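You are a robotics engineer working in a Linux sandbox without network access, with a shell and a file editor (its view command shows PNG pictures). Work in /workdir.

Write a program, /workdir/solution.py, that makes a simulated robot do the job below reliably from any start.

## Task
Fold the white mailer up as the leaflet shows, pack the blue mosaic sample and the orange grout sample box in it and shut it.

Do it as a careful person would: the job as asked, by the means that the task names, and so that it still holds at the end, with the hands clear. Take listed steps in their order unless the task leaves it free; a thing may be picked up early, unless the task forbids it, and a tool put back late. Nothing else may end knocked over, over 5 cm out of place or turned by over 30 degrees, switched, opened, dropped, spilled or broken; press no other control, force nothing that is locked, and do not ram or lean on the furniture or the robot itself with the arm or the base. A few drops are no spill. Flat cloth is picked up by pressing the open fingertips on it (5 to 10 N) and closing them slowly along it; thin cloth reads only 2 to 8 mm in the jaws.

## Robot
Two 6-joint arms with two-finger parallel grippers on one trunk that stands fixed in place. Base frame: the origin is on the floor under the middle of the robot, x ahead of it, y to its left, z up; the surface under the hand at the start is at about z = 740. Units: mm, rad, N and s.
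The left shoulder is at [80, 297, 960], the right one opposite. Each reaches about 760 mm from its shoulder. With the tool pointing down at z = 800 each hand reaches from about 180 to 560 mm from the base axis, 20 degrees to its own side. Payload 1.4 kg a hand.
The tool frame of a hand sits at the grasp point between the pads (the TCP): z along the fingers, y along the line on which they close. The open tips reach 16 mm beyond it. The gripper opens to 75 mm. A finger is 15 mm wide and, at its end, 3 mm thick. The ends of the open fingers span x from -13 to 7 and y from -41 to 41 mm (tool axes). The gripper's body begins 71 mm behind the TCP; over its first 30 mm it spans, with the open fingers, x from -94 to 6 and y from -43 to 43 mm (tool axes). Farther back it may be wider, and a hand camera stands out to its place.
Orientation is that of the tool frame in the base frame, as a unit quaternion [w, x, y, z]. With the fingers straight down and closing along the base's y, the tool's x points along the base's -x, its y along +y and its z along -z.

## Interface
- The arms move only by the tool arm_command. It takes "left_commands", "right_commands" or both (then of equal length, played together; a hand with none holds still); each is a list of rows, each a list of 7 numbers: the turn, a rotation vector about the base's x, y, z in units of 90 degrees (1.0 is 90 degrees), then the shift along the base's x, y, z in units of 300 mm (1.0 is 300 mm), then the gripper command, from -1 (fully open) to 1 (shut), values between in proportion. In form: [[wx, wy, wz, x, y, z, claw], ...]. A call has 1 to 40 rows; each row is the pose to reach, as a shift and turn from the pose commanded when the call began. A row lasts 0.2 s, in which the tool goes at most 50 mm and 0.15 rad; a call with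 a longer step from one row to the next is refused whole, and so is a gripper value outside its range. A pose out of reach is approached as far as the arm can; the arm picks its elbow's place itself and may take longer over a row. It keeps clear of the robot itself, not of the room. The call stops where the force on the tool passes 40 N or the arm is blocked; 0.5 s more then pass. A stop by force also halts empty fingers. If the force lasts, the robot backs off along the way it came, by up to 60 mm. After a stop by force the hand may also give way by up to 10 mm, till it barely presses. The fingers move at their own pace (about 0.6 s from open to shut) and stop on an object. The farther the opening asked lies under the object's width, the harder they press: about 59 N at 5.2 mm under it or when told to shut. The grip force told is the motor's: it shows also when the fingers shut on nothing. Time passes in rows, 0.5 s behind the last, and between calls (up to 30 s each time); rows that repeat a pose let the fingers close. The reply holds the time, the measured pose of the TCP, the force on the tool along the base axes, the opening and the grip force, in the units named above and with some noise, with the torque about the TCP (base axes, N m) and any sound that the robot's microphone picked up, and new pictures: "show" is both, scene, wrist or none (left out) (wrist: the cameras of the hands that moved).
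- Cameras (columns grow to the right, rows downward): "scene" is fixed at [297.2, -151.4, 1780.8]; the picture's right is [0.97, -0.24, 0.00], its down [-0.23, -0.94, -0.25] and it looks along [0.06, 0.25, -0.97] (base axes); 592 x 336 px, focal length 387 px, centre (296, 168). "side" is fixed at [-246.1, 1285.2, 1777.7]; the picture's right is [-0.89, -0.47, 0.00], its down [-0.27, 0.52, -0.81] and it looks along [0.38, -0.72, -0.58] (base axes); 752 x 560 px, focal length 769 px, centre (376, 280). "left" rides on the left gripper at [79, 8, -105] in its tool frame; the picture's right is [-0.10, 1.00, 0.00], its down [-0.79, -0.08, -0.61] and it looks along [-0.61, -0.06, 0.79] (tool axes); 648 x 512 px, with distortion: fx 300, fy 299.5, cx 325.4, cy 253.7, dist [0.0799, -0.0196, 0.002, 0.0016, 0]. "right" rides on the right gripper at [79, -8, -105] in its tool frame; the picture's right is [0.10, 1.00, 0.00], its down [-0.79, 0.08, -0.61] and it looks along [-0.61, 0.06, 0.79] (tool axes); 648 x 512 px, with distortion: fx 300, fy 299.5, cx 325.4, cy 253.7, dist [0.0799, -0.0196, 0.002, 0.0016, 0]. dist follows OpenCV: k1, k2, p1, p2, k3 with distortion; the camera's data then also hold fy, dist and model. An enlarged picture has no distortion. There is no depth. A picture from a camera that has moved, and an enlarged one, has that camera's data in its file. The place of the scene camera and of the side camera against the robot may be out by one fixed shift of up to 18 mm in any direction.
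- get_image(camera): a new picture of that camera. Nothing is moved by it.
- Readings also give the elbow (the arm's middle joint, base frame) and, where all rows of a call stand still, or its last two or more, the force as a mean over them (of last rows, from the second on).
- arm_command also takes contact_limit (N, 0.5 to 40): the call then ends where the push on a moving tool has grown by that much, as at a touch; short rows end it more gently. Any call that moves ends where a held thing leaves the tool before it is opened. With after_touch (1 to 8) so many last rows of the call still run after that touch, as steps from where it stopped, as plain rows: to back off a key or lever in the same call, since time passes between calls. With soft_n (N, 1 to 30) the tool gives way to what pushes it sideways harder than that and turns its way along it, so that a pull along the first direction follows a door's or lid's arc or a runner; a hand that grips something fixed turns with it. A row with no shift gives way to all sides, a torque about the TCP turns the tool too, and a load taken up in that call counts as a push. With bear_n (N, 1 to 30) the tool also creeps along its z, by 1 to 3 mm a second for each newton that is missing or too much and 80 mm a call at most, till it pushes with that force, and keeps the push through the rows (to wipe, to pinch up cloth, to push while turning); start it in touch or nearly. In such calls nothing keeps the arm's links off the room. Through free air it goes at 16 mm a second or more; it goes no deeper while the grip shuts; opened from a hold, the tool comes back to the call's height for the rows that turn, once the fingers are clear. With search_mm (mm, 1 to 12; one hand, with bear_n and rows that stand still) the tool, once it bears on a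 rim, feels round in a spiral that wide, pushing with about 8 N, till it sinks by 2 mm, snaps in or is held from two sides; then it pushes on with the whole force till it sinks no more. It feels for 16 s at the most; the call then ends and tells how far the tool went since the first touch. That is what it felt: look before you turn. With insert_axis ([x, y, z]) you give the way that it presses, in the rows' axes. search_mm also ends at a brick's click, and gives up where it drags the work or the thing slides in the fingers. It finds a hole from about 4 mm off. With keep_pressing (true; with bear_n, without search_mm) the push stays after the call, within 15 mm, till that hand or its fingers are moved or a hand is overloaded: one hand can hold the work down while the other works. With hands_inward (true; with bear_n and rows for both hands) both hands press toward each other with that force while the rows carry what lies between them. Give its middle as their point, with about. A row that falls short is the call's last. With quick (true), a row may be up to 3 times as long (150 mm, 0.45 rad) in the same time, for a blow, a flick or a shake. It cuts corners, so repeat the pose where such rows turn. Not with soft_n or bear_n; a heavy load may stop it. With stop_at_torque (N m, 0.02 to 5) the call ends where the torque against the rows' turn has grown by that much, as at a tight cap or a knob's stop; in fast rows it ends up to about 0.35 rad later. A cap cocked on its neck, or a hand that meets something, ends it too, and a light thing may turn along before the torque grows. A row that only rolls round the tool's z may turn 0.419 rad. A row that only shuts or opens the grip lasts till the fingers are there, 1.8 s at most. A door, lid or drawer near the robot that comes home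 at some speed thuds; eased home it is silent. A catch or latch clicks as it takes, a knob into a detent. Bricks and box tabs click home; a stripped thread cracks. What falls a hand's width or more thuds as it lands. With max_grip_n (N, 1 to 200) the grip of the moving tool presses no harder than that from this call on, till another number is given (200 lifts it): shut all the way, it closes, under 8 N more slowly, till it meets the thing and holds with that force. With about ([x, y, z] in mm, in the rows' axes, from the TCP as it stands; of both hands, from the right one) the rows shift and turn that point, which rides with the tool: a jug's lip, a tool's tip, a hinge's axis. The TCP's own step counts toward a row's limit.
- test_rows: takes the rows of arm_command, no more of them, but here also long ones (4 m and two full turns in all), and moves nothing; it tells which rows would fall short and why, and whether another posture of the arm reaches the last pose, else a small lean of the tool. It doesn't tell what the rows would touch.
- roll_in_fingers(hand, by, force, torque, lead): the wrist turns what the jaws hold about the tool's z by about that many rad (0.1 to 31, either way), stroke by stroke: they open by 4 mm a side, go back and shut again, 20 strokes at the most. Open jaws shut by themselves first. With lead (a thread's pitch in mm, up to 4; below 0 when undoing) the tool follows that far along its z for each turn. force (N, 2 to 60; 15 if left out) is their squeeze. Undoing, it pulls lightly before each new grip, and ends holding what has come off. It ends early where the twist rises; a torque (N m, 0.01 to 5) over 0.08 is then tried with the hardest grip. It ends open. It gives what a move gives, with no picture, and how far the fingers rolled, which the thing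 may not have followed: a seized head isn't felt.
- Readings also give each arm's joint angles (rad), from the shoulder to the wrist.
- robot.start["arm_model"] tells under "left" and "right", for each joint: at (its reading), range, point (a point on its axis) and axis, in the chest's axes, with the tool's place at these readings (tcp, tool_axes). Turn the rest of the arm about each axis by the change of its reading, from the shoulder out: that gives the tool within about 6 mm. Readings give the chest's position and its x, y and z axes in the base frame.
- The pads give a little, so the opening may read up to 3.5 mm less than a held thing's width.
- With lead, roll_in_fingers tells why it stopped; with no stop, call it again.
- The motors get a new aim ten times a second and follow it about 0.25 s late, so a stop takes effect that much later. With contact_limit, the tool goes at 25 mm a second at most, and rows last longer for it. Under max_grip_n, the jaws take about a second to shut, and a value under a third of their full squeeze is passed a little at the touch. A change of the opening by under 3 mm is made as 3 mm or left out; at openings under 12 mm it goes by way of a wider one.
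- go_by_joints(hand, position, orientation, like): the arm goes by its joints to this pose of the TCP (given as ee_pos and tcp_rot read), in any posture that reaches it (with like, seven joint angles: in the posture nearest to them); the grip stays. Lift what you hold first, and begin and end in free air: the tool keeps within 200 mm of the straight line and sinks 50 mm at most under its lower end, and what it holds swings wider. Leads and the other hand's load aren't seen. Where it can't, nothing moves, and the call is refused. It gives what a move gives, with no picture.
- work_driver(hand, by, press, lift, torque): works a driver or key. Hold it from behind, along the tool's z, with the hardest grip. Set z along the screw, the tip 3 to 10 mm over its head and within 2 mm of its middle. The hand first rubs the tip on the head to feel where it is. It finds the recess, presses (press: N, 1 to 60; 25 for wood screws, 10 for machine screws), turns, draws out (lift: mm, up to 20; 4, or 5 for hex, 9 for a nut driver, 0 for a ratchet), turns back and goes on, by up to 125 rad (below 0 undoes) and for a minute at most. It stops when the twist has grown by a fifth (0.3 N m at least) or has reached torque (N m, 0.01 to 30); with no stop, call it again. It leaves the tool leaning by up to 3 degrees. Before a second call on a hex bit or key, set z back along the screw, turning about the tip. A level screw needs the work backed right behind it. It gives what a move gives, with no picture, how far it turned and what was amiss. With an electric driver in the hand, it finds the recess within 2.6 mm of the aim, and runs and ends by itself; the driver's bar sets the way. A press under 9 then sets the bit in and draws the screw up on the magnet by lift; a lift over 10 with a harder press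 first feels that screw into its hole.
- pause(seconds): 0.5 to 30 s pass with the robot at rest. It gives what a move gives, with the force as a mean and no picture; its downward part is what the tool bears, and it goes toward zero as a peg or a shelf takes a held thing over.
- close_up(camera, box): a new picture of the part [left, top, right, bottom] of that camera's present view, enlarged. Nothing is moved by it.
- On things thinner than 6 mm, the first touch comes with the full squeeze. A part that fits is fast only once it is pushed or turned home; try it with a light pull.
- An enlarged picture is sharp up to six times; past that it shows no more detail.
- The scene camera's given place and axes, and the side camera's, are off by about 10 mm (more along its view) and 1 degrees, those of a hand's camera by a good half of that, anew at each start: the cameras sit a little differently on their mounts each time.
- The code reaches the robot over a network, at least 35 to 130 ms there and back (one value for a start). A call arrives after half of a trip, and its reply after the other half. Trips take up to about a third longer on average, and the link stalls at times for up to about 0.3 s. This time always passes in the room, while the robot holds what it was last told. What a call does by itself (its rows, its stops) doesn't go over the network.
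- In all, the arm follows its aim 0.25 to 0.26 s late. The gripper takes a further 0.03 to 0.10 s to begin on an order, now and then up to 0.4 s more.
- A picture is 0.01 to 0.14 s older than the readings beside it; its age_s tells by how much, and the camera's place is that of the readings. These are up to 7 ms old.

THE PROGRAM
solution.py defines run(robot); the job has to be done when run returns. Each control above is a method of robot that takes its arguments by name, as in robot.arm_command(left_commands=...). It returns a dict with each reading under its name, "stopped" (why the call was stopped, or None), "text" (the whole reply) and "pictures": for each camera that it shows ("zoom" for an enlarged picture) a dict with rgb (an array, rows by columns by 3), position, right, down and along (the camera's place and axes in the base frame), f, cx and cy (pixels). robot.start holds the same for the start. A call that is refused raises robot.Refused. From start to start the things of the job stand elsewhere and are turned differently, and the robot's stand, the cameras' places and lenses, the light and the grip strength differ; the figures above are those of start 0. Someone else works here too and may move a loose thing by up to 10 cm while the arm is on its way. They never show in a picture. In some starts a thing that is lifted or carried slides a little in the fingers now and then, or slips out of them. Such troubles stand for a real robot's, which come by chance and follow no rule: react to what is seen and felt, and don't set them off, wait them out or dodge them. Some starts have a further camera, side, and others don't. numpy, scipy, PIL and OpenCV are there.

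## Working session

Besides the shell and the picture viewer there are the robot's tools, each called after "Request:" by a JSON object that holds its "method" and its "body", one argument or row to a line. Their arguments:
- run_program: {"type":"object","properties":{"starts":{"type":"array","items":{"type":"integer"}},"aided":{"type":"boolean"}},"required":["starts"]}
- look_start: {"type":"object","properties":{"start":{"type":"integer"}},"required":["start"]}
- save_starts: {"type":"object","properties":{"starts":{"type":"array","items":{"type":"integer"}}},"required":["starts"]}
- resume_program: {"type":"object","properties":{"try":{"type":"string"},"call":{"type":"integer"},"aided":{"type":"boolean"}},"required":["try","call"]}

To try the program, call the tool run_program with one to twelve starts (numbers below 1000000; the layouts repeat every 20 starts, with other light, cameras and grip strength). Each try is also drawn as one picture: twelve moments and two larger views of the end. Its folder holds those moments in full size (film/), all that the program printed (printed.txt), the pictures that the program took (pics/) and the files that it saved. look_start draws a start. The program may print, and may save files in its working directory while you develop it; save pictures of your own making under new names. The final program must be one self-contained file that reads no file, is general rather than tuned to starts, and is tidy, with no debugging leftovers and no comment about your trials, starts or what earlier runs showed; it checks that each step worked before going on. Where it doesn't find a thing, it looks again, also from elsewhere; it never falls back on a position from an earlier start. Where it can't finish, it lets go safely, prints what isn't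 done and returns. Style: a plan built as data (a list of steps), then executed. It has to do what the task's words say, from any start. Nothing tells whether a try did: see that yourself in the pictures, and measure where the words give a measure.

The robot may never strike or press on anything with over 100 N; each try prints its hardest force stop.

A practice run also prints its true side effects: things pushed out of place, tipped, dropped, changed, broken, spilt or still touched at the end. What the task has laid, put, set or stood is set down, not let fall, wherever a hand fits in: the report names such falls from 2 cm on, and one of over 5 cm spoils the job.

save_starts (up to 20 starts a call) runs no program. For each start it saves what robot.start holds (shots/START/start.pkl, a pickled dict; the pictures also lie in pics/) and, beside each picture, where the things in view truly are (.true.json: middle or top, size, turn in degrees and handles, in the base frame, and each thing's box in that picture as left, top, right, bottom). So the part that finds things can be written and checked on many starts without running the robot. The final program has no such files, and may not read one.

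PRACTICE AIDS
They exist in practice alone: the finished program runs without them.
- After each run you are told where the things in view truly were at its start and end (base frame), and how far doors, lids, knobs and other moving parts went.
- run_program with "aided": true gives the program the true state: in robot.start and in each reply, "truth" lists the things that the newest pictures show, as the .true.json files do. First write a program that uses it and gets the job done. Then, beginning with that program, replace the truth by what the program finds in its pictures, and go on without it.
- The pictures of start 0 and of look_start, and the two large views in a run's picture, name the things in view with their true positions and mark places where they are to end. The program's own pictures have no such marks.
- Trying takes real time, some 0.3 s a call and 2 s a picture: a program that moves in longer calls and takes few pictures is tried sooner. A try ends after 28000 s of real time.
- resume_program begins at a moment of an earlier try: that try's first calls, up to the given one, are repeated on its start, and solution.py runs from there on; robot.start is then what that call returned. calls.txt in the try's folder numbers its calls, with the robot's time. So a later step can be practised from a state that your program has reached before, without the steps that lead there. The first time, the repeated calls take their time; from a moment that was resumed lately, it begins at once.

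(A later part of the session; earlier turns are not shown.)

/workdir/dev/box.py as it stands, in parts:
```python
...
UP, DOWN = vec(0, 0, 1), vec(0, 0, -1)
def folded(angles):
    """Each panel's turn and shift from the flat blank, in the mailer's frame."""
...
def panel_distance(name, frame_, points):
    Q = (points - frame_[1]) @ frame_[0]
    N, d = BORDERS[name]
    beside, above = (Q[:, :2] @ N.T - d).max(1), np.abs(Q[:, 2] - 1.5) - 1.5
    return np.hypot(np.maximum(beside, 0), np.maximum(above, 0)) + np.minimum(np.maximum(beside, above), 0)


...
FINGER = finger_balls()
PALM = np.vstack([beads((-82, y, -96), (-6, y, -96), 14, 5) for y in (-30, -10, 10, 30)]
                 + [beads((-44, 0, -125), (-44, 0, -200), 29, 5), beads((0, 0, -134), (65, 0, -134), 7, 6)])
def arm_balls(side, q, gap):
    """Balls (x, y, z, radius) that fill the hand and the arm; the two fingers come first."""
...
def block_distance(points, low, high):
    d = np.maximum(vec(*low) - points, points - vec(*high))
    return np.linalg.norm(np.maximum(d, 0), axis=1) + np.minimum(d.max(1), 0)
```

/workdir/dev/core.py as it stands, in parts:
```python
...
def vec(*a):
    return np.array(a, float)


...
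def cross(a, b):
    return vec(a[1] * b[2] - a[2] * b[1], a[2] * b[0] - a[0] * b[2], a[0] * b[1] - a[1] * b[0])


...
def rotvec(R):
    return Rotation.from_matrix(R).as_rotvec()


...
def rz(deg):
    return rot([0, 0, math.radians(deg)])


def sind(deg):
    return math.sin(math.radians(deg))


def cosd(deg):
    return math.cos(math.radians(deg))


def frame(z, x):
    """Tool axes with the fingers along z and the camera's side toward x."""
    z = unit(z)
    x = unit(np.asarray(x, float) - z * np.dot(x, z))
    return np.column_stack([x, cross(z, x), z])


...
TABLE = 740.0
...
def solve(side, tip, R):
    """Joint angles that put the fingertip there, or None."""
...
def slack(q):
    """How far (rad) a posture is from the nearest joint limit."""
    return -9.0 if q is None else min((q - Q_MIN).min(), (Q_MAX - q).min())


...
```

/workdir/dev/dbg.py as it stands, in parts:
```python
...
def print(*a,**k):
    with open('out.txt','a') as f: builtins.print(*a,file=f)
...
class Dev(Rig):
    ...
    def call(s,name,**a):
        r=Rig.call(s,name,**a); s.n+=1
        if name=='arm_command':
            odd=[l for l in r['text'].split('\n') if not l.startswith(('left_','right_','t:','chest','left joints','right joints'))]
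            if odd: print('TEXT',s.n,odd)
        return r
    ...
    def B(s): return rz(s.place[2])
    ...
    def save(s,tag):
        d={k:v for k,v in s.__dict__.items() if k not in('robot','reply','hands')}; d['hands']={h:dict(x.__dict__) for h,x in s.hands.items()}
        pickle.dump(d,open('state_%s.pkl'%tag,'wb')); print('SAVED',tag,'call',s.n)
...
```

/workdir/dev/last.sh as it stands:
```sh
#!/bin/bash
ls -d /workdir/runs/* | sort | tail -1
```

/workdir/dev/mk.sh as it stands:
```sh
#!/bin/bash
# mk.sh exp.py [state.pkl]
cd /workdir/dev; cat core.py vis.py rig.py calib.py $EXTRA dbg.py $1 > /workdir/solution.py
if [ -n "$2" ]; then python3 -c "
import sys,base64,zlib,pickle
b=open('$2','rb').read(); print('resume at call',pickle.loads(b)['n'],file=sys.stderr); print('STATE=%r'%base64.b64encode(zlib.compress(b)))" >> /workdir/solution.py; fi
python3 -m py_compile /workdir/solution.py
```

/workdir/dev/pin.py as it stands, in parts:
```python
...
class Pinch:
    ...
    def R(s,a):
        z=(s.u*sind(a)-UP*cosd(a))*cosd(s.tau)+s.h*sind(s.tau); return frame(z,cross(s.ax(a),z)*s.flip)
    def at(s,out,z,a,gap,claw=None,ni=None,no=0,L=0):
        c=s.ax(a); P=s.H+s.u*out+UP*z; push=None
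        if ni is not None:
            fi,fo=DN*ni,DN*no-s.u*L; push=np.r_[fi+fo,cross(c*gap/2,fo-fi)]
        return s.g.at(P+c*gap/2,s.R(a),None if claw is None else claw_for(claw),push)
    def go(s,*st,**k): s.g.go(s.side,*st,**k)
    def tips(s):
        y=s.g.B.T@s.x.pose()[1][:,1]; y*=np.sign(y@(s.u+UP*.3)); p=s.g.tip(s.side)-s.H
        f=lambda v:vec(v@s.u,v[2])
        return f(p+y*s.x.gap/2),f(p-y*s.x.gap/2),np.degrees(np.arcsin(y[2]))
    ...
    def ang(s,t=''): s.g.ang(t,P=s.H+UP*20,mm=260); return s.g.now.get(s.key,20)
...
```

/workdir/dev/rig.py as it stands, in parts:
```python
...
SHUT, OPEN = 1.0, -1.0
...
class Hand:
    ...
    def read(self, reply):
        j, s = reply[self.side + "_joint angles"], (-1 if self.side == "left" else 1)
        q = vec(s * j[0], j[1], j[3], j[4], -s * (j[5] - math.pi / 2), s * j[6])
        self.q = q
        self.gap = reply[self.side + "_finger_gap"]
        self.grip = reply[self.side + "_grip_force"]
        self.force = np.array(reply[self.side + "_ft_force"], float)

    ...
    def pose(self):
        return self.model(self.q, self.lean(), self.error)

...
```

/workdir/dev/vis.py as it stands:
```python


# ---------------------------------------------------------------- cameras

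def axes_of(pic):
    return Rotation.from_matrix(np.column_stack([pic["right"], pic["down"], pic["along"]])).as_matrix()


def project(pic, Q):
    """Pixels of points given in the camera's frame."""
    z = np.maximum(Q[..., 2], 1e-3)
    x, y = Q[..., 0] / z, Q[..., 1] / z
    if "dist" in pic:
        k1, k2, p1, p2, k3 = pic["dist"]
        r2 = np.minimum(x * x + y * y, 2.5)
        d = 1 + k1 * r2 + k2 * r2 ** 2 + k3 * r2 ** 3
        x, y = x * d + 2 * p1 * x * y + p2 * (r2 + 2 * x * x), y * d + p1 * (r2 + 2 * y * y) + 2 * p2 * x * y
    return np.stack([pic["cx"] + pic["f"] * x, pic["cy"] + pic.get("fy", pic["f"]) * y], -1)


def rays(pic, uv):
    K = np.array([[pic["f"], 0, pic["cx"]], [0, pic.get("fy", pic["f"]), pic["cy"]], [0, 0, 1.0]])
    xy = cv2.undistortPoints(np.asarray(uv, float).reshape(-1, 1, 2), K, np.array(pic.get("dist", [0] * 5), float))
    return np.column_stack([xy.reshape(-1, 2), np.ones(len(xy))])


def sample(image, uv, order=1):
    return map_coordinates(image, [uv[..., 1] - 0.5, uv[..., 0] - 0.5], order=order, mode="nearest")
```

```bash
cd /workdir; cat $(dev/last.sh)/out.txt
```

```text
81  box (array([0., 0., 0.]), 742.0, 0) FW=20 LFE=16
85 touch outer [66.9  1.6] inner [-3.1  5.3] tilt -3.0 gap 70.1 grip 0.1 F [-1.  -5.4]
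86  box (array([0., 0., 0.]), 742.0, 0) FW=20 LFE=16
87 grip outer [58.4  3.1] inner [4.  4.6] tilt -1.5 gap 54.4 grip 58.9 F [ -0.  -10.8]
88  box (array([-2.,  1.,  1.]), 742.0, 0) FW=21 LFE=15
89 a15 outer [56.7 19.5] inner [4.5 5. ] tilt 15.5 gap 54.2 grip 58.2 F [ 1.1 -8.8]
90  box (array([-2.,  1.,  1.]), 742.0, 0) FW=38 LFE=15 LOW=-1
91 a25 outer [52.5 29. ] inner [3.4 6.1] tilt 25.0 gap 54.2 grip 57.6 F [ 1.  -7.6]
92  box (array([-2.,  1.,  1.]), 743.0, 1) FW=48 LFE=15 LOW=-2 LWT=2
93 a35 outer [47.7 38.2] inner [3.4 7. ] tilt 35.2 gap 54.2 grip 57.7 F [ 0.9 -7.8]
94  box (array([-2.,  1.,  1.]), 743.0, 1) FW=58 LFE=15 LOW=-4 LWT=3
95 a45 outer [41.2 46.1] inner [3.2 7.5] tilt 45.5 gap 54.1 grip 57.2 F [ 0.9 -7.9]
96  box (array([-2.,  1.,  1.]), 743.0, 1) FW=68 LFE=15 LOW=-5 LWT=4 RBE=1 ROW=1
SAVED b0 call 96
98 rest box (array([0., 0., 0.]), 743.0, 1) FW=32 LFE=15 LOW=-3 LWT=2
SAVED c0 call 98
102 touch outer [68.7  1.3] inner [-1.3  4.8] tilt -2.9 gap 70.1 grip 0.1 F [-1.  -4.8]
103  box (array([-1.,  1.,  0.]), 742.0, 0) FW=31 LFE=14 LWT=1
TEXT 104 ['stops so far: 1, the hardest at 40 N', 'stopped in row 3 (left hand): the force on the tool passed its limit at 40 N (the readings are from after the stop); the commanded pose is now the measured one']
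ps,**kw): s.move({h:stops},**kw)
                             ~~~~~~^^^^^^^^^^^^^^^^
  File "solution.py", line 317, in move
    self.send({s: a + [a[-1]] * rest for s, a in aims.items()}, **options)
    ~~~~~~~~~^^^^^^^^^^^^^^^^^^^^^^^^^^^^^^^^^^^^^^^^^^^^^^^^^^^^^^^^^^^^^
  File "solution.py", line 503, in send
    try: Rig.send(s,aims,**o)
         ~~~~~~~~^^^^^^^^^^^^
  File "solution.py", line 291, in send
    raise Trouble("the arm was stopped: " + str(reply["stopped"] or reply["text"]))
<run_path>.Trouble: the arm was stopped: stopped in row 3 (left hand): the force on the tool passed its limit at 40 N (the readings are from after the stop); the commanded pose is now the measured one
```

```bash
cd /workdir/dev; cat >> dbg.py <<'E'
def resync(g,n):
    g.n=n
    for x in g.hands.values():
        q=x.q.copy(); x.read(g.robot.start)
        if np.abs(q-x.q).max()>.002: x.aim=x.q.copy(); x.goal=x.pose(); x.push=np.zeros(6); x.way=np.zeros(6)
E
cat > e19.py <<'E'
def exp(g):
    x=g.hands['left']; resync(g,104); x.claw=SHUT
    P=Pinch(g,'left',(-64,127,0),(-1,0,0),53,0,-1,'FW'); A=-3
    if np.linalg.norm(rotvec(g.B@P.R(0)@x.pose()[1].T))>np.pi/2: P.flip=1
    g.ang(adopt=True); P.rep('start')
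    o,z=P.tips()[1]
    for a in list(range(5,50,8)):
        try: P.go(P.at(o*cosd(a)-3*sind(a),z,a,x.gap,ni=6),turn=3)
        except Trouble as e: print(e); break
        P.rep('a%d'%a); P.ang()
    g.save('b')
    for rep in range(3):
        P.go(P.at(0,z,-10,x.gap,ni=5),turn=4); P.ang('back')
        P.go(P.at(-2,z,-3,50,claw=50,ni=0),rest=2); g.ang('rest',adopt=True)
        if rep==2: break
        P.go(P.at(0,z,0,3,claw=0,ni=3),rest=2); P.go(P.at(0,z,a,x.gap,ni=6),turn=3); P.ang('again')
        if rep==1: g.call('pause',seconds=10); P.ang()
    g.save('c')
E
./mk.sh "pin.py e19.py" ../runs/039_start3/state_c0.pkl
```

```text
resume at call 98
```

Request:
{"method": "resume_program", "body": {
  "try": "039_start3",
  "call": 104,
  "aided": true
}}

```text
start 3: the program ran to its end; ended at 194 s after 33 calls; force stops 1, the hardest at 40 N; side effects: sample mailer left side is still touched; picture: runs/040_start3/film.png
truly, at the start (base frame, mm): white mailer middle [397.0, 145.0, 741.0], turned -91.0 degrees; blue mosaic sample middle [439.0, -185.0, 760.0], turned -83.0 degrees; white mailer inside top [401.0, 145.0, 743.0], turned -91.0 degrees; orange grout sample box middle [528.0, -176.0, 761.0], turned -88.0 degrees; white mailer front wall middle [302.0, 147.0, 741.0], turned to 0.0 degrees (shut 90.0, open 0.0); white mailer left front ear middle [305.0, 275.0, 741.0], turned to -0.0 degrees (shut 90.0, open 0.0); white mailer left outer wall middle [400.0, 280.0, 741.0], turned to 0.0 degrees (shut 90.0, open 0.0); white mailer left wall top middle [400.0, 314.0, 741.0], turned to 0.0 degrees (shut 90.0, open 0.0); white mailer back wall middle [493.0, 143.0, 741.0], turned to -0.0 degrees (shut 90.0, open 0.0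); white mailer left back ear middle [494.0, 271.0, 741.0], turned to 0.0 degrees (shut 90.0, open 0.0); white mailer right front ear middle [300.0, 18.0, 741.0], turned to -0.0 degrees (shut 90.0, open 0.0); white mailer left inner wall middle [401.0, 349.0, 741.0], turned to 0.0 degrees (shut 90.0, open 0.0); white mailer right outer wall middle [394.0, 10.0, 741.0], turned to 0.0 degrees (shut 90.0, open 0.0); blue work shorts middle [514.0, -368.0, 772.0], its own corners (two of the hem, then the upper outer ends) [[554.0, -320.0, 741.0], [444.0, -340.0, 741.0], [427.0, -317.0, 766.0], [557.0, -277.0, 745.0]], the middle of its top edge [429.0, -360.0, 785.0], 20% lying open; white mailer right wall top middle [393.0, -25.0, 741.0], turned to 0.0 degrees (shut 90.0, open 0.0); white mailer right back ear middle [489.0, 14.0, 741.0], turned to 0.0 degrees (shut 90.0, open 0.0)
truly, at the end (base frame, mm): white mailer middle [391.0, 149.0, 742.0], turned -82.0 degrees; blue mosaic sample middle [439.0, -185.0, 760.0], turned -83.0 degrees; white mailer inside top [395.0, 150.0, 743.0], turned -82.0 degrees; orange grout sample box middle [528.0, -176.0, 761.0], turned -88.0 degrees; white mailer left front ear middle [309.0, 267.0, 772.0], turned to 8.1 degrees (shut 90.0, open 0.0); white mailer left outer wall middle [372.0, 283.0, 742.0], turned to -0.0 degrees (shut 90.0, open 0.0); white mailer left wall top middle [368.0, 317.0, 742.0], turned to 1.3 degrees (shut 90.0, open 0.0); white mailer left inner wall middle [363.0, 351.0, 743.0], turned to 0.8 degrees (shut 90.0, open 0.0); white mailer front wall middle [323.0, 140.0, 772.0], turned to 80.5 degrees (shut 90.0, open 0.0); white mailer left back ear middle [467.0, 290.0, 742.0], turned to 0.5 degrees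 (shut 90.0, open 0.0); white mailer back wall middle [486.0, 162.0, 742.0], turned to -0.0 degrees (shut 90.0, open 0.0); white mailer right front ear middle [340.0, 12.0, 771.0], turned to -1.4 degrees (shut 90.0, open 0.0); white mailer left lid wing middle [564.0, 290.0, 742.0], turned to 0.5 degrees (shut 90.0, open 0.0); white mailer right outer wall middle [410.0, 16.0, 742.0], turned to 0.3 degrees (shut 90.0, open 0.0); white mailer lid middle [579.0, 175.0, 742.0], turned to 0.0 degrees (shut 90.0, open 0.0); white mailer right wall top middle [415.0, -19.0, 742.0], turned to 0.5 degrees (shut 90.0, open 0.0)
truly, parts that move: white mailer front wall turns from 90 (shut) to 0 (open) degrees: 0 at the start, 0 to 135.6 on the way, 80.5 at the end; white mailer left front ear turns from 90 (shut) to 0 (open) degrees: -0 at the start, -0 to 15.6 on the way, 8.1 at the end; white mailer left outer wall turns from 90 (shut) to 0 (open) degrees: 0 at the start, -8.7 to 0.5 on the way, -0 at the end; white mailer left wall top turns from 90 (shut) to 0 (open) degrees: 0 at the start, 0 to 6.5 on the way, 1.3 at the end; white mailer back wall turns from 90 (shut) to 0 (open) degrees: -0 at the start, -0.1 to -0 on the way, -0 at the end; white mailer left back ear turns from 90 (shut) to 0 (open) degrees: 0 at the start, 0 to 0.5 on the way, 0.5 at the end; white mailer right front ear turns from 90 (shut) to 0 (open) degrees: -0 at the start, -2.8 to -0 on the way, -1.4 at the end; white mailer left inner wall turns from 90 (shut) to 0 (open) degrees: 0 at the start, 0 to 0.8 on the way, 0.8 at the end
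```

```bash
cd /workdir; cat $(dev/last.sh)/out.txt
```

```text
105  box (array([0., 0., 0.]), 742.0, 0) FW=84 LFE=3 LWT=1 RBE=1
105 start outer [0.2 4.9] inner [-2.   5.1] tilt -5.0 gap 2.2 grip 58.9 F [ 0.  -0.3]
TEXT 106 ['stops so far: 1, the hardest at 40 N']
106 a5 outer [-0.2  5. ] inner [-2.3  4.8] tilt 4.9 gap 2.1 grip 59.0 F [ 0.6 -6.2]
107  box (array([ 2., -1.,  1.]), 742.0, 0) FW=95 LFE=2 LWT=1 RBE=1
TEXT 108 ['stops so far: 1, the hardest at 40 N']
108 a13 outer [0.1 6.1] inner [-1.9  5.6] tilt 13.3 gap 2.1 grip 59.1 F [ 0.3 -7.3]
109  box (array([ 2., -1.,  1.]), 742.0, 0) FW=103 LFE=2 LOW=-2 LWT=2 RBE=1
TEXT 110 ['stops so far: 1, the hardest at 40 N']
110 a21 outer [0.1 7.1] inner [-1.9  6.4] tilt 21.3 gap 2.1 grip 59.1 F [ 0.4 -7.3]
111  box (array([ 2., -1.,  1.]), 743.0, 1) FW=111 LFE=2 LOW=-4 LWT=3 RBE=1
TEXT 112 ['stops so far: 1, the hardest at 40 N']
112 a29 outer [0.1 8.5] inner [-1.7  7.5] tilt 29.1 gap 2.1 grip 59.5 F [ 0.5 -7.1]
113  box (array([ 2., -1.,  1.]), 744.0, 1) FW=119 LFE=2 LOW=-5 LWT=4 RBE=1 ROW=1
TEXT 114 ['stops so far: 1, the hardest at 40 N']
114 a37 outer [-0.1 10. ] inner [-1.8  8.8] tilt 37.0 gap 2.1 grip 58.3 F [ 0.7 -6.9]
115  box (array([ 2., -1.,  1.]), 745.0, 2) FW=127 LFE=2 LOW=-7 LWT=5 RBE=1 RFE=-1 ROW=1
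TEXT 116 ['stops so far: 1, the hardest at 40 N']
116 a45 outer [-0.2 11.8] inner [-1.7 10.3] tilt 45.4 gap 2.1 grip 58.5 F [ 0.7 -7.1]
117  box (array([ 2., -1.,  1.]), 745.0, 2) FW=135 LFE=2 LOW=-9 LWT=6 RBE=1 RFE=-2 ROW=1
SAVED b call 117
TEXT 118 ['stops so far: 1, the hardest at 40 N']
119 back box (array([ 2., -1.,  1.]), 742.0, 0) FW=80 LFE=1 LWT=1 RBE=1 RFE=-1
TEXT 120 ['stops so far: 1, the hardest at 40 N']
121 rest box (array([0., 0., 0.]), 742.0, 0) FW=72 LFE=7 LWT=1 RFE=-1
TEXT 122 ['stops so far: 1, the hardest at 40 N']
TEXT 123 ['stops so far: 1, the hardest at 40 N']
124 again box (array([-1.,  0.,  2.]), 745.0, 2) FW=135 LFE=2 LOW=-9 LWT=6 RBE=2 RFE=-3 ROW=2
TEXT 125 ['stops so far: 1, the hardest at 40 N']
126 back box (array([-1., -1.,  2.]), 742.0, 0) FW=81 LFE=2 LWT=1 RBE=1 RFE=-1
TEXT 127 ['stops so far: 1, the hardest at 40 N']
128 rest box (array([0., 0., 0.]), 742.0, 0) FW=75 LFE=8 LWT=1 RFE=-1
TEXT 129 ['stops so far: 1, the hardest at 40 N']
TEXT 130 ['stops so far: 1, the hardest at 40 N']
131 again box (array([-3.,  0.,  1.]), 745.0, 2) FW=136 LFE=2 LOW=-8 LWT=6 RBE=2 RFE=-3 ROW=2
133  box (array([-3.,  0.,  1.]), 745.0, 2) FW=136 LFE=1 LOW=-8 LWT=6 RBE=2 RFE=-2 ROW=2
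TEXT 134 ['stops so far: 1, the hardest at 40 N']
135 back box (array([-3., -1.,  1.]), 742.0, 1) FW=81 LFE=1 LWT=1 RBE=1 RFE=-1
TEXT 136 ['stops so far: 1, the hardest at 40 N']
137 rest box (array([0., 0., 0.]), 742.0, 0) FW=80 LFE=8 LWT=1 RFE=-1
SAVED c call 137
```

```bash
cd /workdir/dev
python3 - <<'E'
s=open('dbg.py').read()
s=s.replace("'t:','chest'","'stops so far','t:','chest'"); open('dbg.py','w').write(s)
E
cd ..; cat summ.py; python3 summ.py; cat dev/ortho.py
```

```text
import json,glob,pickle
for s in range(20):
    T={}
    for f in glob.glob(f'shots/{s}/pics/*.true.json'):
        for t in json.load(open(f))['things']: T[t['name']]=t
    d=pickle.load(open(f'shots/{s}/start.pkl','rb'))
    print(s,list(d['pictures']),d['left_ee_pos'],d['right_ee_pos'],d['chest position'])
    for n,t in T.items():
        if 'moves' in t or 'inside' in n: continue
        print('    ',n,t.get('centre'),t.get('size'),t.get('yaw'),t.get('foot_top_z'))
0 ['scene', 'right', 'left', 'side'] [296.6, 258.4, 952.2] [299.7, -402.0, 977.5] [-0.1, 0.1, 959.9]
     white mailer [315.0, 242.0, 741.0] [206.0, 128.0, 3.0] -88.0 [740.0, 743.0]
     blue mosaic sample [332.0, -121.0, 760.0] [105.0, 50.0, 17.0] -90.0 [752.0, 769.0]
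     orange grout sample box [422.0, -124.0, 761.0] [90.0, 46.0, 18.0] -95.0 [752.0, 770.0]
     blue work shorts [414.0, -318.0, 772.0] None None None
1 ['scene', 'right', 'left', 'side'] [367.2, 460.8, 952.1] [297.3, -257.9, 1019.6] [-0.1, -0.0, 960.0]
     white mailer [276.0, 66.0, 741.0] [206.0, 128.0, 3.0] -107.0 [740.0, 743.0]
     blue mosaic sample [261.0, -256.0, 760.0] [105.0, 50.0, 17.0] -86.0 [752.0, 769.0]
     orange grout sample box [351.0, -252.0, 761.0] [90.0, 46.0, 18.0] -91.0 [752.0, 770.0]
     sample board [306.0, -254.0, 746.0] [140.0, 180.0, 12.0] -88.0 [740.0, 752.0]
     blue work shorts [414.0, -468.0, 772.0] None None None
2 ['scene', 'right', 'left', 'side'] [297.0, 257.4, 1026.8] [273.4, -15.8, 954.5] [0.1, -0.1, 960.1]
     white mailer [301.0, 284.0, 741.0] [206.0, 128.0, 3.0] -82.0 [740.0, 743.0]
     blue mosaic sample [230.0, -182.0, 760.0] [105.0, 50.0, 17.0] -85.0 [752.0, 769.0]
     orange grout sample box [319.0, -177.0, 761.0] [90.0, 46.0, 18.0] -90.0 [752.0, 770.0]
     sample board [274.0, -180.0, 746.0] [140.0, 180.0, 12.0] -87.0 [740.0, 752.0]
3 ['scene', 'right', 'left', 'side'] [349.4, 181.5, 953.2] [333.7, -514.2, 952.7] [-0.2, -0.2, 960.0]
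     white mailer [397.0, 145.0, 741.0] [206.0, 128.0, 3.0] -91.0 [740.0, 743.0]
     blue mosaic sample [439.0, -185.0, 760.0] [105.0, 50.0, 17.0] -83.0 [752.0, 769.0]
     orange grout sample box [528.0, -176.0, 761.0] [90.0, 46.0, 18.0] -88.0 [752.0, 770.0]
     blue work shorts [514.0, -368.0, 772.0] None None None
4 ['scene', 'right', 'left', 'side'] [317.3, 237.1, 1009.7] [273.4, -18.9, 953.3] [-0.0, -0.0, 960.2]
     white mailer [266.0, 249.0, 741.0] [206.0, 128.0, 3.0] -121.0 [740.0, 743.0]
     blue mosaic sample [247.0, -142.0, 760.0] [105.0, 50.0, 17.0] -82.0 [752.0, 769.0]
     orange grout sample box [336.0, -133.0, 761.0] [90.0, 46.0, 18.0] -87.0 [752.0, 770.0]
     sample board [291.0, -138.0, 746.0] [140.0, 180.0, 12.0] -84.0 [740.0, 752.0]
5 ['scene', 'right', 'left', 'side'] [317.7, 235.4, 1027.2] [289.3, -427.0, 952.2] [-0.1, 0.1, 960.1]
     white mailer [371.0, 194.0, 741.0] [206.0, 128.0, 3.0] -67.0 [740.0, 743.0]
     blue mosaic sample [399.0, -114.0, 760.0] [105.0, 50.0, 17.0] -97.0 [752.0, 769.0]
     orange grout sample box [487.0, -128.0, 761.0] [90.0, 46.0, 18.0] -102.0 [752.0, 770.0]
     blue work shorts [464.0, -318.0, 772.0] None None None
6 ['scene', 'right', 'left', 'side'] [313.0, 119.0, 952.9] [337.1, -511.4, 954.3] [0.1, 0.1, 959.9]
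     white mailer [389.0, 150.0, 741.0] [206.0, 128.0, 3.0] -96.0 [740.0, 743.0]
     blue mosaic sample [403.0, -182.0, 760.0] [105.0, 50.0, 17.0] -83.0 [752.0, 769.0]
     orange grout sample box [493.0, -174.0, 761.0] [90.0, 46.0, 18.0] -88.0 [752.0, 770.0]
     blue work shorts [514.0, -368.0, 772.0] None None None
7 ['scene', 'right', 'left', 'side'] [328.9, 291.9, 1022.2] [301.3, -399.4, 950.9] [-0.0, 0.2, 960.1]
     white mailer [251.0, 242.0, 741.0] [206.0, 128.0, 3.0] -83.0 [740.0, 743.0]
     blue mosaic sample [348.0, -136.0, 760.0] [105.0, 50.0, 17.0] -85.0 [752.0, 769.0]
     orange grout sample box [438.0, -131.0, 761.0] [90.0, 46.0, 18.0] -90.0 [752.0, 770.0]
     blue work shorts [414.0, -318.0, 772.0] None None None
8 ['scene', 'right', 'left', 'side'] [262.5, 81.4, 1006.8] [278.4, -574.0, 953.3] [0.0, -0.0, 960.0]
     white mailer [324.0, 68.0, 741.0] [206.0, 128.0, 3.0] -110.0 [740.0, 743.0]
     blue mosaic sample [354.0, -271.0, 760.0] [105.0, 50.0, 17.0] -98.0 [752.0, 769.0]
     orange grout sample box [442.0, -286.0, 761.0] [90.0, 46.0, 18.0] -103.0 [752.0, 770.0]
     blue work shorts [464.0, -468.0, 772.0] None None None
9 ['scene', 'right', 'left', 'side'] [263.3, 77.5, 991.3] [334.2, -208.6, 990.5] [0.0, 0.2, 960.0]
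     white mailer [342.0, 97.0, 741.0] [206.0, 128.0, 3.0] -71.0 [740.0, 743.0]
     blue mosaic sample [369.0, -217.0, 760.0] [105.0, 50.0, 17.0] -94.0 [752.0, 769.0]
     orange grout sample box [459.0, -226.0, 761.0] [90.0, 46.0, 18.0] -99.0 [752.0, 770.0]
     sample board [414.0, -222.0, 746.0] [140.0, 180.0, 12.0] -96.0 [740.0, 752.0]
10 ['scene', 'right', 'left', 'side'] [255.9, 474.4, 1013.9] [272.6, -454.9, 952.2] [0.1, -0.1, 960.0]
     white mailer [465.0, 157.0, 741.0] [206.0, 128.0, 3.0] -61.0 [740.0, 743.0]
     blue mosaic sample [429.0, -174.0, 760.0] [105.0, 50.0, 17.0] -90.0 [752.0, 769.0]
     orange grout sample box [519.0, -177.0, 761.0] [90.0, 46.0, 18.0] -95.0 [752.0, 770.0]
     blue work shorts [564.0, -368.0, 772.0] None None None
     sample board [474.0, -176.0, 746.0] [140.0, 180.0, 12.0] -92.0 [740.0, 752.0]
11 ['scene', 'right', 'left', 'side'] [359.1, 164.1, 953.7] [271.6, -450.1, 1002.4] [0.2, 0.0, 960.0]
     white mailer [405.0, 163.0, 741.0] [206.0, 128.0, 3.0] -104.0 [740.0, 743.0]
     blue mosaic sample [350.0, -187.0, 760.0] [105.0, 50.0, 17.0] -86.0 [752.0, 769.0]
     orange grout sample box [440.0, -184.0, 761.0] [90.0, 46.0, 18.0] -91.0 [752.0, 770.0]
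12 ['scene', 'right', 'left', 'side'] [324.2, 225.5, 991.0] [285.7, -425.1, 995.3] [-0.0, -0.1, 959.9]
     white mailer [446.0, 212.0, 741.0] [206.0, 128.0, 3.0] -95.0 [740.0, 743.0]
     blue mosaic sample [388.0, -138.0, 760.0] [105.0, 50.0, 17.0] -77.0 [752.0, 769.0]
     orange grout sample box [477.0, -121.0, 761.0] [90.0, 46.0, 18.0] -82.0 [752.0, 770.0]
     blue work shorts [514.0, -318.0, 772.0] None None None
13 ['scene', 'right', 'left', 'side'] [313.9, 239.1, 1013.0] [286.1, -427.0, 951.0] [0.0, -0.1, 960.0]
     white mailer [264.0, 191.0, 741.0] [206.0, 128.0, 3.0] -72.0 [740.0, 743.0]
     blue mosaic sample [299.0, -178.0, 760.0] [105.0, 50.0, 17.0] -70.0 [752.0, 769.0]
     orange grout sample box [384.0, -149.0, 761.0] [90.0, 46.0, 18.0] -75.0 [752.0, 770.0]
     blue work shorts [364.0, -368.0, 772.0] None None None
14 ['scene', 'right', 'left', 'side'] [294.4, 157.4, 1015.7] [314.1, -114.6, 994.9] [0.0, 0.2, 959.9]
     white mailer [304.0, 182.0, 741.0] [206.0, 128.0, 3.0] -85.0 [740.0, 743.0]
     blue mosaic sample [355.0, -173.0, 760.0] [105.0, 50.0, 17.0] -93.0 [752.0, 769.0]
     orange grout sample box [445.0, -180.0, 761.0] [90.0, 46.0, 18.0] -98.0 [752.0, 770.0]
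     sample board [400.0, -177.0, 746.0] [140.0, 180.0, 12.0] -95.0 [740.0, 752.0]
15 ['scene', 'right', 'left', 'side'] [255.8, 92.7, 1012.4] [285.2, -173.1, 990.1] [0.2, 0.0, 960.1]
     white mailer [312.0, 68.0, 741.0] [206.0, 128.0, 3.0] -103.0 [740.0, 743.0]
     blue mosaic sample [464.0, -223.0, 760.0] [105.0, 50.0, 17.0] 78.0 [752.0, 769.0]
     orange grout sample box [376.0, -202.0, 761.0] [90.0, 46.0, 18.0] 73.0 [752.0, 770.0]
     sample board [420.0, -212.0, 746.0] [140.0, 180.0, 12.0] 76.0 [740.0, 752.0]
16 ['scene', 'right', 'left', 'side'] [316.1, 112.1, 953.3] [308.1, -131.0, 1004.4] [0.0, -0.1, 959.9]
     white mailer [376.0, 143.0, 741.0] [206.0, 128.0, 3.0] -67.0 [740.0, 743.0]
     blue mosaic sample [381.0, -189.0, 760.0] [105.0, 50.0, 17.0] -85.0 [752.0, 769.0]
     orange grout sample box [471.0, -185.0, 761.0] [90.0, 46.0, 18.0] -90.0 [752.0, 770.0]
     sample board [426.0, -187.0, 746.0] [140.0, 180.0, 12.0] -87.0 [740.0, 752.0]
17 ['scene', 'right', 'left', 'side'] [287.2, 171.1, 1003.7] [270.8, -37.8, 954.5] [-0.1, -0.1, 960.0]
     white mailer [296.0, 219.0, 741.0] [206.0, 128.0, 3.0] -84.0 [740.0, 743.0]
     blue mosaic sample [244.0, -138.0, 760.0] [105.0, 50.0, 17.0] 162.0 [752.0, 769.0]
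     orange grout sample box [213.0, -222.0, 761.0] [90.0, 46.0, 18.0] 157.0 [752.0, 770.0]
     sample board [228.0, -180.0, 746.0] [140.0, 180.0, 12.0] 160.0 [740.0, 752.0]
18 ['scene', 'right', 'left', 'side'] [259.7, 88.3, 1017.4] [368.6, -239.1, 953.0] [0.0, 0.1, 960.0]
     white mailer [309.0, 86.0, 741.0] [206.0, 128.0, 3.0] -120.0 [740.0, 743.0]
     blue mosaic sample [268.0, -221.0, 760.0] [105.0, 50.0, 17.0] -90.0 [752.0, 769.0]
     orange grout sample box [358.0, -224.0, 761.0] [90.0, 46.0, 18.0] -95.0 [752.0, 770.0]
     sample board [313.0, -222.0, 746.0] [140.0, 180.0, 12.0] -92.0 [740.0, 752.0]
     blue work shorts [414.0, -418.0, 772.0] None None None
19 ['scene', 'right', 'left', 'side'] [322.7, 227.5, 952.4] [281.7, -433.3, 952.0] [-0.0, -0.0, 960.1]
     white mailer [346.0, 182.0, 741.0] [206.0, 128.0, 3.0] -97.0 [740.0, 743.0]
     blue mosaic sample [400.0, -155.0, 760.0] [105.0, 50.0, 17.0] 89.0 [752.0, 769.0]
     orange grout sample box [310.0, -150.0, 761.0] [90.0, 46.0, 18.0] 84.0 [752.0, 770.0]
     blue work shorts [464.0, -368.0, 772.0] None None None
import pickle,sys,numpy as np,cv2
exec(open('core.py').read()); exec(open('vis.py').read())
def ortho(pic,x0=0,x1=900,y0=-550,y1=650,s=3,z=740):
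    X,Y=np.meshgrid(np.arange(x1,x0,-s),np.arange(y1,y0,-s),indexing='ij'); P=np.stack([X,Y,np.full(X.shape,z)],-1)
    uv=project(pic,(P-pic['position'])@axes_of(pic)).astype(np.float32)
    return cv2.remap(pic['rgb'],uv[...,0]-.5,uv[...,1]-.5,cv2.INTER_LINEAR)[...,::-1].copy()
if __name__=='__main__':
  ims=[]
  for n in range(20):
    st=pickle.load(open(f'../shots/{n}/start.pkl','rb')); im=ortho(st['pictures']['scene'],s=3.2)
    for x in (160,300): cv2.line(im,(0,int((900-x)/3.2)),(999,int((900-x)/3.2)),(0,0,255),1)
    for y in (300,-300): cv2.circle(im,(int((650-y)/3.2),int((900-60)/3.2)),5,(0,255,0),-1)
    cv2.putText(im,str(n),(4,18),0,0.7,(0,255,255),2); ims.append(im)
  cv2.imwrite('/tmp/m.png',np.vstack([np.hstack(ims[i:i+5]) for i in range(0,20,5)]))
```

```bash
cd /workdir/dev; python3 ortho.py
```

```text
(no output)
```

View /tmp/m.png

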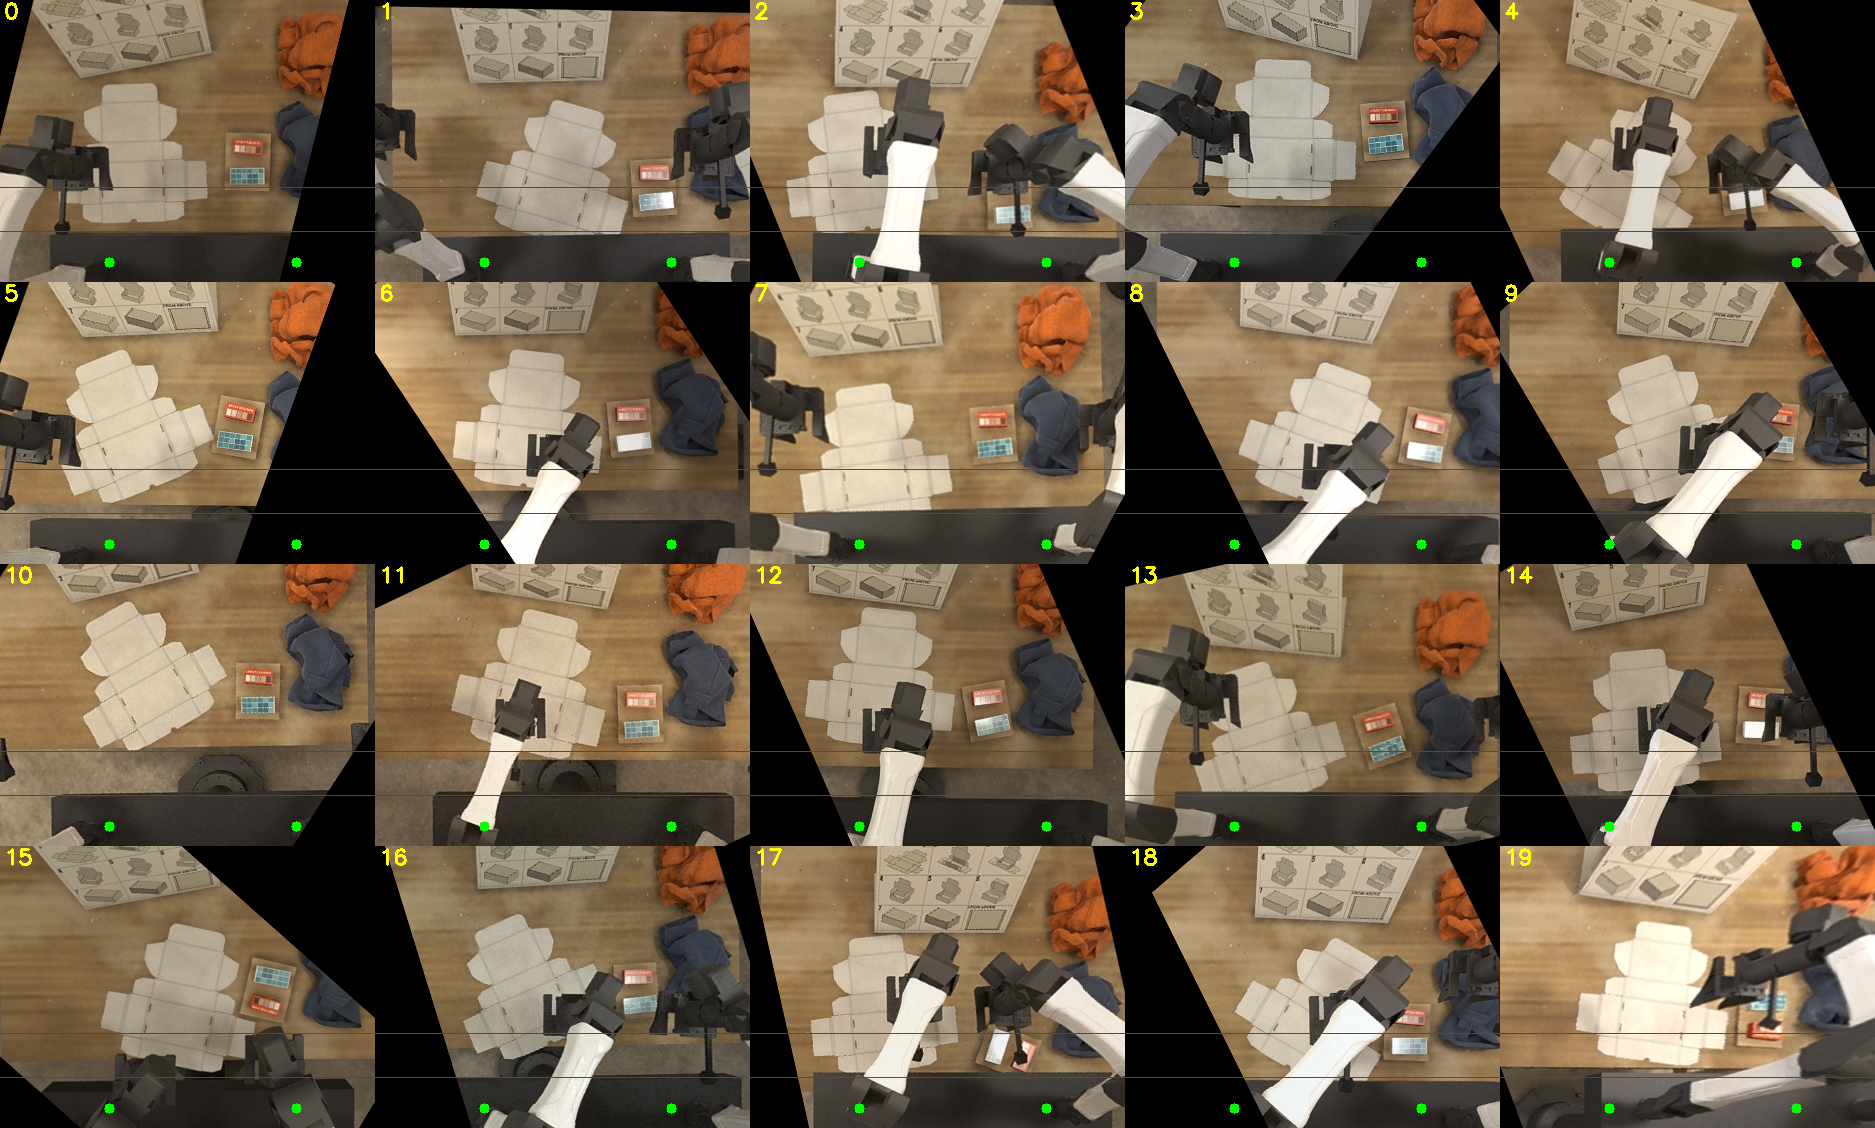

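```bash
cd /workdir/dev; cat > plan0.py <<'E'
# offline planning helpers
exec(''.join(open('/workdir/dev/'+f).read() for f in('core.py','box.py','draw.py')))
import itertools
np.set_printoptions(precision=1,suppress=True,linewidth=200)
DEPTH=np.r_[-FINGER[:,2],-FINGER[:,2],np.full(len(PALM)+18,200.)]
def world(place): return vec(place[0],place[1],TABLE),rz(place[2])
def tool(place,angles,panel,P,z,x):
    O,B=world(place); R,t=folded(angles)[panel]
    return O+B@(R@vec(*P)+t),B@R@frame(z,x)
def check(side,tip,R,gap,place,angles,skip=(),other=None):
    """worst margin (mm; joint slack as 100mm/rad) and its name"""
    q=solve(side,tip,R); s=slack(q)
    if s<0: return -50+max(s,-.5)*100,'ik',q
    O,B=world(place); A=arm_balls(side,q,gap); P=(A[:,:3]-O)@B; r=A[:,3]; far=DEPTH>12
    out={'ik':s*100,'table':((P[:,2]-r)*np.clip(80/DEPTH,1,6))[far].min(),'plat':(block_distance(A[:,:3],(-100,-450,795),(160,450,860))-r).min()-15}
    for n,f in folded(angles).items():
        m=DEPTH>=200 if n in skip else far
        out[n]=((panel_distance(n,f,P[m])-r[m])*np.clip(80/DEPTH[m],1,4)).min()
    if other is not None: out['other']=(np.linalg.norm(A[:,None,:3]-other[None,:,:3],axis=2)-A[:,None,3]-other[None,:,3]).min()-12
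    k=min(out,key=out.get); return out[k],k,q
def worst(items,floor=-1e9):
    w=(1e9,'')
    for it in items:
        c=check(*it); w=min(w,c[:2])
        if w[0]<floor: break
    return w
E
cat > an11.py <<'E'
exec(open('plan0.py').read())
# face grip on a wall's ear, over-bend
def best(place,wall,lo,hi,base,hands=('left','right')):
    res=[]; sx=1 if wall=='back' else -1
    for hand,ear,tau,flip,(s,Y) in itertools.product(hands,('left','right'),range(0,61,10),(1,-1),((40,125),(25,135),(45,110))):
        sy=1 if ear=='left' else -1; z=vec(-sx*cosd(tau),-sy*sind(tau),0); x=cross(UP,z)*flip
        skip=(wall,f'{ear} {wall} ear',f'{ear} wing','lid'); fl=max([r[0] for r in res],default=-40)-3
        its=((hand,*tool(place,{**base,wall:a},wall,(sx*(64+s),sy*Y,1.5),z,x),g,place,{**base,wall:a},skip) for a,g in ((hi,3),(lo,24),(90,3)))
        w=worst(its,fl); res.append((round(w[0]),w[1],hand,ear,tau,flip,s,Y))
    return sorted(res,reverse=True)[:2]
for wall,lo,base in (('back',40,{}),('back',52,{}),('front',40,{'back':86})):
    print(wall,lo)
    for x,y,yaw in itertools.product((380,440),(210,),(-60,-30,0,30,60,90)):
        print('  ',(x,y,yaw),best((x,y,yaw),wall,lo,147,base))
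E
time python3 an11.py
```

```text
back 40
   (380, 210, -60) [(-48, 'plat', 'right', 'right', 40, 1, 45, 110), (-55, 'plat', 'right', 'right', 40, 1, 40, 125)]
   (380, 210, -30) [(-25, 'plat', 'right', 'right', 30, 1, 45, 110), (-26, 'right wing', 'right', 'right', 20, 1, 40, 125)]
   (380, 210, 0) [(-95, 'ik', 'right', 'right', 60, -1, 25, 135), (-98, 'ik', 'right', 'right', 60, -1, 40, 125)]
   (380, 210, 30) [(-31, 'table', 'left', 'left', 60, 1, 45, 110), (-33, 'plat', 'left', 'left', 50, 1, 25, 135)]
   (380, 210, 60) [(-31, 'flap', 'left', 'left', 0, -1, 45, 110), (-35, 'plat', 'right', 'left', 0, 1, 40, 125)]
   (380, 210, 90) [(-31, 'flap', 'left', 'left', 0, -1, 45, 110), (-31, 'flap', 'left', 'left', 0, -1, 40, 125)]
   (440, 210, -60) [(-15, 'plat', 'right', 'right', 40, 1, 40, 125), (-18, 'right wing', 'right', 'right', 40, 1, 45, 110)]
   (440, 210, -30) [(-1, 'right wing', 'right', 'right', 50, 1, 25, 135), (-4, 'right wing', 'right', 'right', 60, 1, 45, 110)]
   (440, 210, 0) [(-100, 'ik', 'right', 'right', 60, 1, 45, 110), (-100, 'ik', 'right', 'right', 60, 1, 40, 125)]
   (440, 210, 30) [(-56, 'ik', 'left', 'left', 60, 1, 25, 135), (-58, 'ik', 'left', 'left', 60, 1, 45, 110)]
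   (440, 210, 60) [(-16, 'left wing', 'left', 'left', 30, -1, 25, 135), (-20, 'right wing', 'right', 'right', 0, -1, 45, 110)]
   (440, 210, 90) [(-18, 'left wing', 'left', 'left', 40, -1, 45, 110), (-21, 'plat', 'right', 'left', 30, 1, 45, 110)]
back 52
   (380, 210, -60) [(-48, 'plat', 'right', 'right', 40, 1, 45, 110), (-51, 'ik', 'left', 'right', 60, 1, 40, 125)]
   (380, 210, -30) [(-25, 'plat', 'right', 'right', 30, 1, 45, 110), (-26, 'right wing', 'right', 'right', 20, 1, 45, 110)]
   (380, 210, 0) [(1, 'table', 'right', 'right', 60, 1, 40, 125), (-4, 'table', 'right', 'right', 60, 1, 25, 135)]
   (380, 210, 30) [(-26, 'table', 'left', 'left', 60, 1, 45, 110), (-30, 'table', 'left', 'left', 60, 1, 40, 125)]
   (380, 210, 60) [(-31, 'flap', 'left', 'left', 0, -1, 45, 110), (-35, 'plat', 'right', 'left', 0, 1, 40, 125)]
   (380, 210, 90) [(-31, 'flap', 'left', 'left', 0, -1, 45, 110), (-31, 'flap', 'left', 'left', 0, -1, 40, 125)]
   (440, 210, -60) [(-15, 'plat', 'right', 'right', 40, 1, 40, 125), (-18, 'right wing', 'right', 'right', 40, 1, 45, 110)]
   (440, 210, -30) [(0, 'plat', 'right', 'right', 60, 1, 40, 125), (-1, 'right wing', 'right', 'right', 50, 1, 25, 135)]
   (440, 210, 0) [(-84, 'ik', 'right', 'right', 60, -1, 25, 135), (-100, 'ik', 'right', 'right', 60, 1, 45, 110)]
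   (440, 210, 30) [(-14, 'table', 'left', 'left', 40, 1, 25, 135), (-16, 'table', 'left', 'left', 50, 1, 40, 125)]
   (440, 210, 60) [(-16, 'left wing', 'left', 'left', 30, -1, 25, 135), (-20, 'right wing', 'right', 'right', 0, -1, 45, 110)]
   (440, 210, 90) [(-18, 'left wing', 'left', 'left', 40, -1, 45, 110), (-21, 'plat', 'right', 'left', 30, 1, 45, 110)]
front 40
   (380, 210, -60) [(-52, 'ik', 'left', 'right', 10, -1, 40, 125), (-54, 'ik', 'left', 'right', 0, -1, 40, 125)]
   (380, 210, -30) [(-54, 'plat', 'right', 'right', 40, -1, 45, 110), (-57, 'plat', 'right', 'right', 40, -1, 40, 125)]
   (380, 210, 0) [(-30, 'plat', 'right', 'right', 60, -1, 45, 110), (-31, 'plat', 'right', 'right', 50, -1, 25, 135)]
   (380, 210, 30) [(-47, 'plat', 'left', 'left', 0, 1, 25, 135), (-48, 'plat', 'left', 'left', 10, 1, 40, 125)]
   (380, 210, 60) [(-34, 'plat', 'left', 'left', 0, 1, 45, 110), (-37, 'plat', 'left', 'left', 30, -1, 25, 135)]
   (380, 210, 90) [(-22, 'lid', 'left', 'left', 0, 1, 45, 110), (-27, 'plat', 'left', 'left', 0, 1, 40, 125)]
   (440, 210, -60) [(-56, 'ik', 'left', 'right', 20, -1, 25, 135), (-58, 'ik', 'left', 'right', 20, -1, 40, 125)]
   (440, 210, -30) [(-24, 'plat', 'right', 'right', 20, -1, 40, 125), (-27, 'plat', 'right', 'right', 30, -1, 45, 110)]
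   (440, 210, 0) [(-6, 'table', 'right', 'right', 60, -1, 45, 110), (-9, 'table', 'right', 'right', 60, -1, 40, 125)]
   (440, 210, 30) [(-47, 'table', 'left', 'left', 60, -1, 25, 135), (-47, 'plat', 'left', 'left', 60, -1, 40, 125)]
   (440, 210, 60) [(-24, 'plat', 'left', 'left', 0, 1, 45, 110), (-27, 'left wing', 'left', 'left', 10, 1, 25, 135)]
   (440, 210, 90) [(-16, 'left wing', 'left', 'left', 20, 1, 45, 110), (-18, 'plat', 'left', 'left', 40, 1, 45, 110)]
real	0m5.636s
user	0m5.706s
sys	0m0.084s
```

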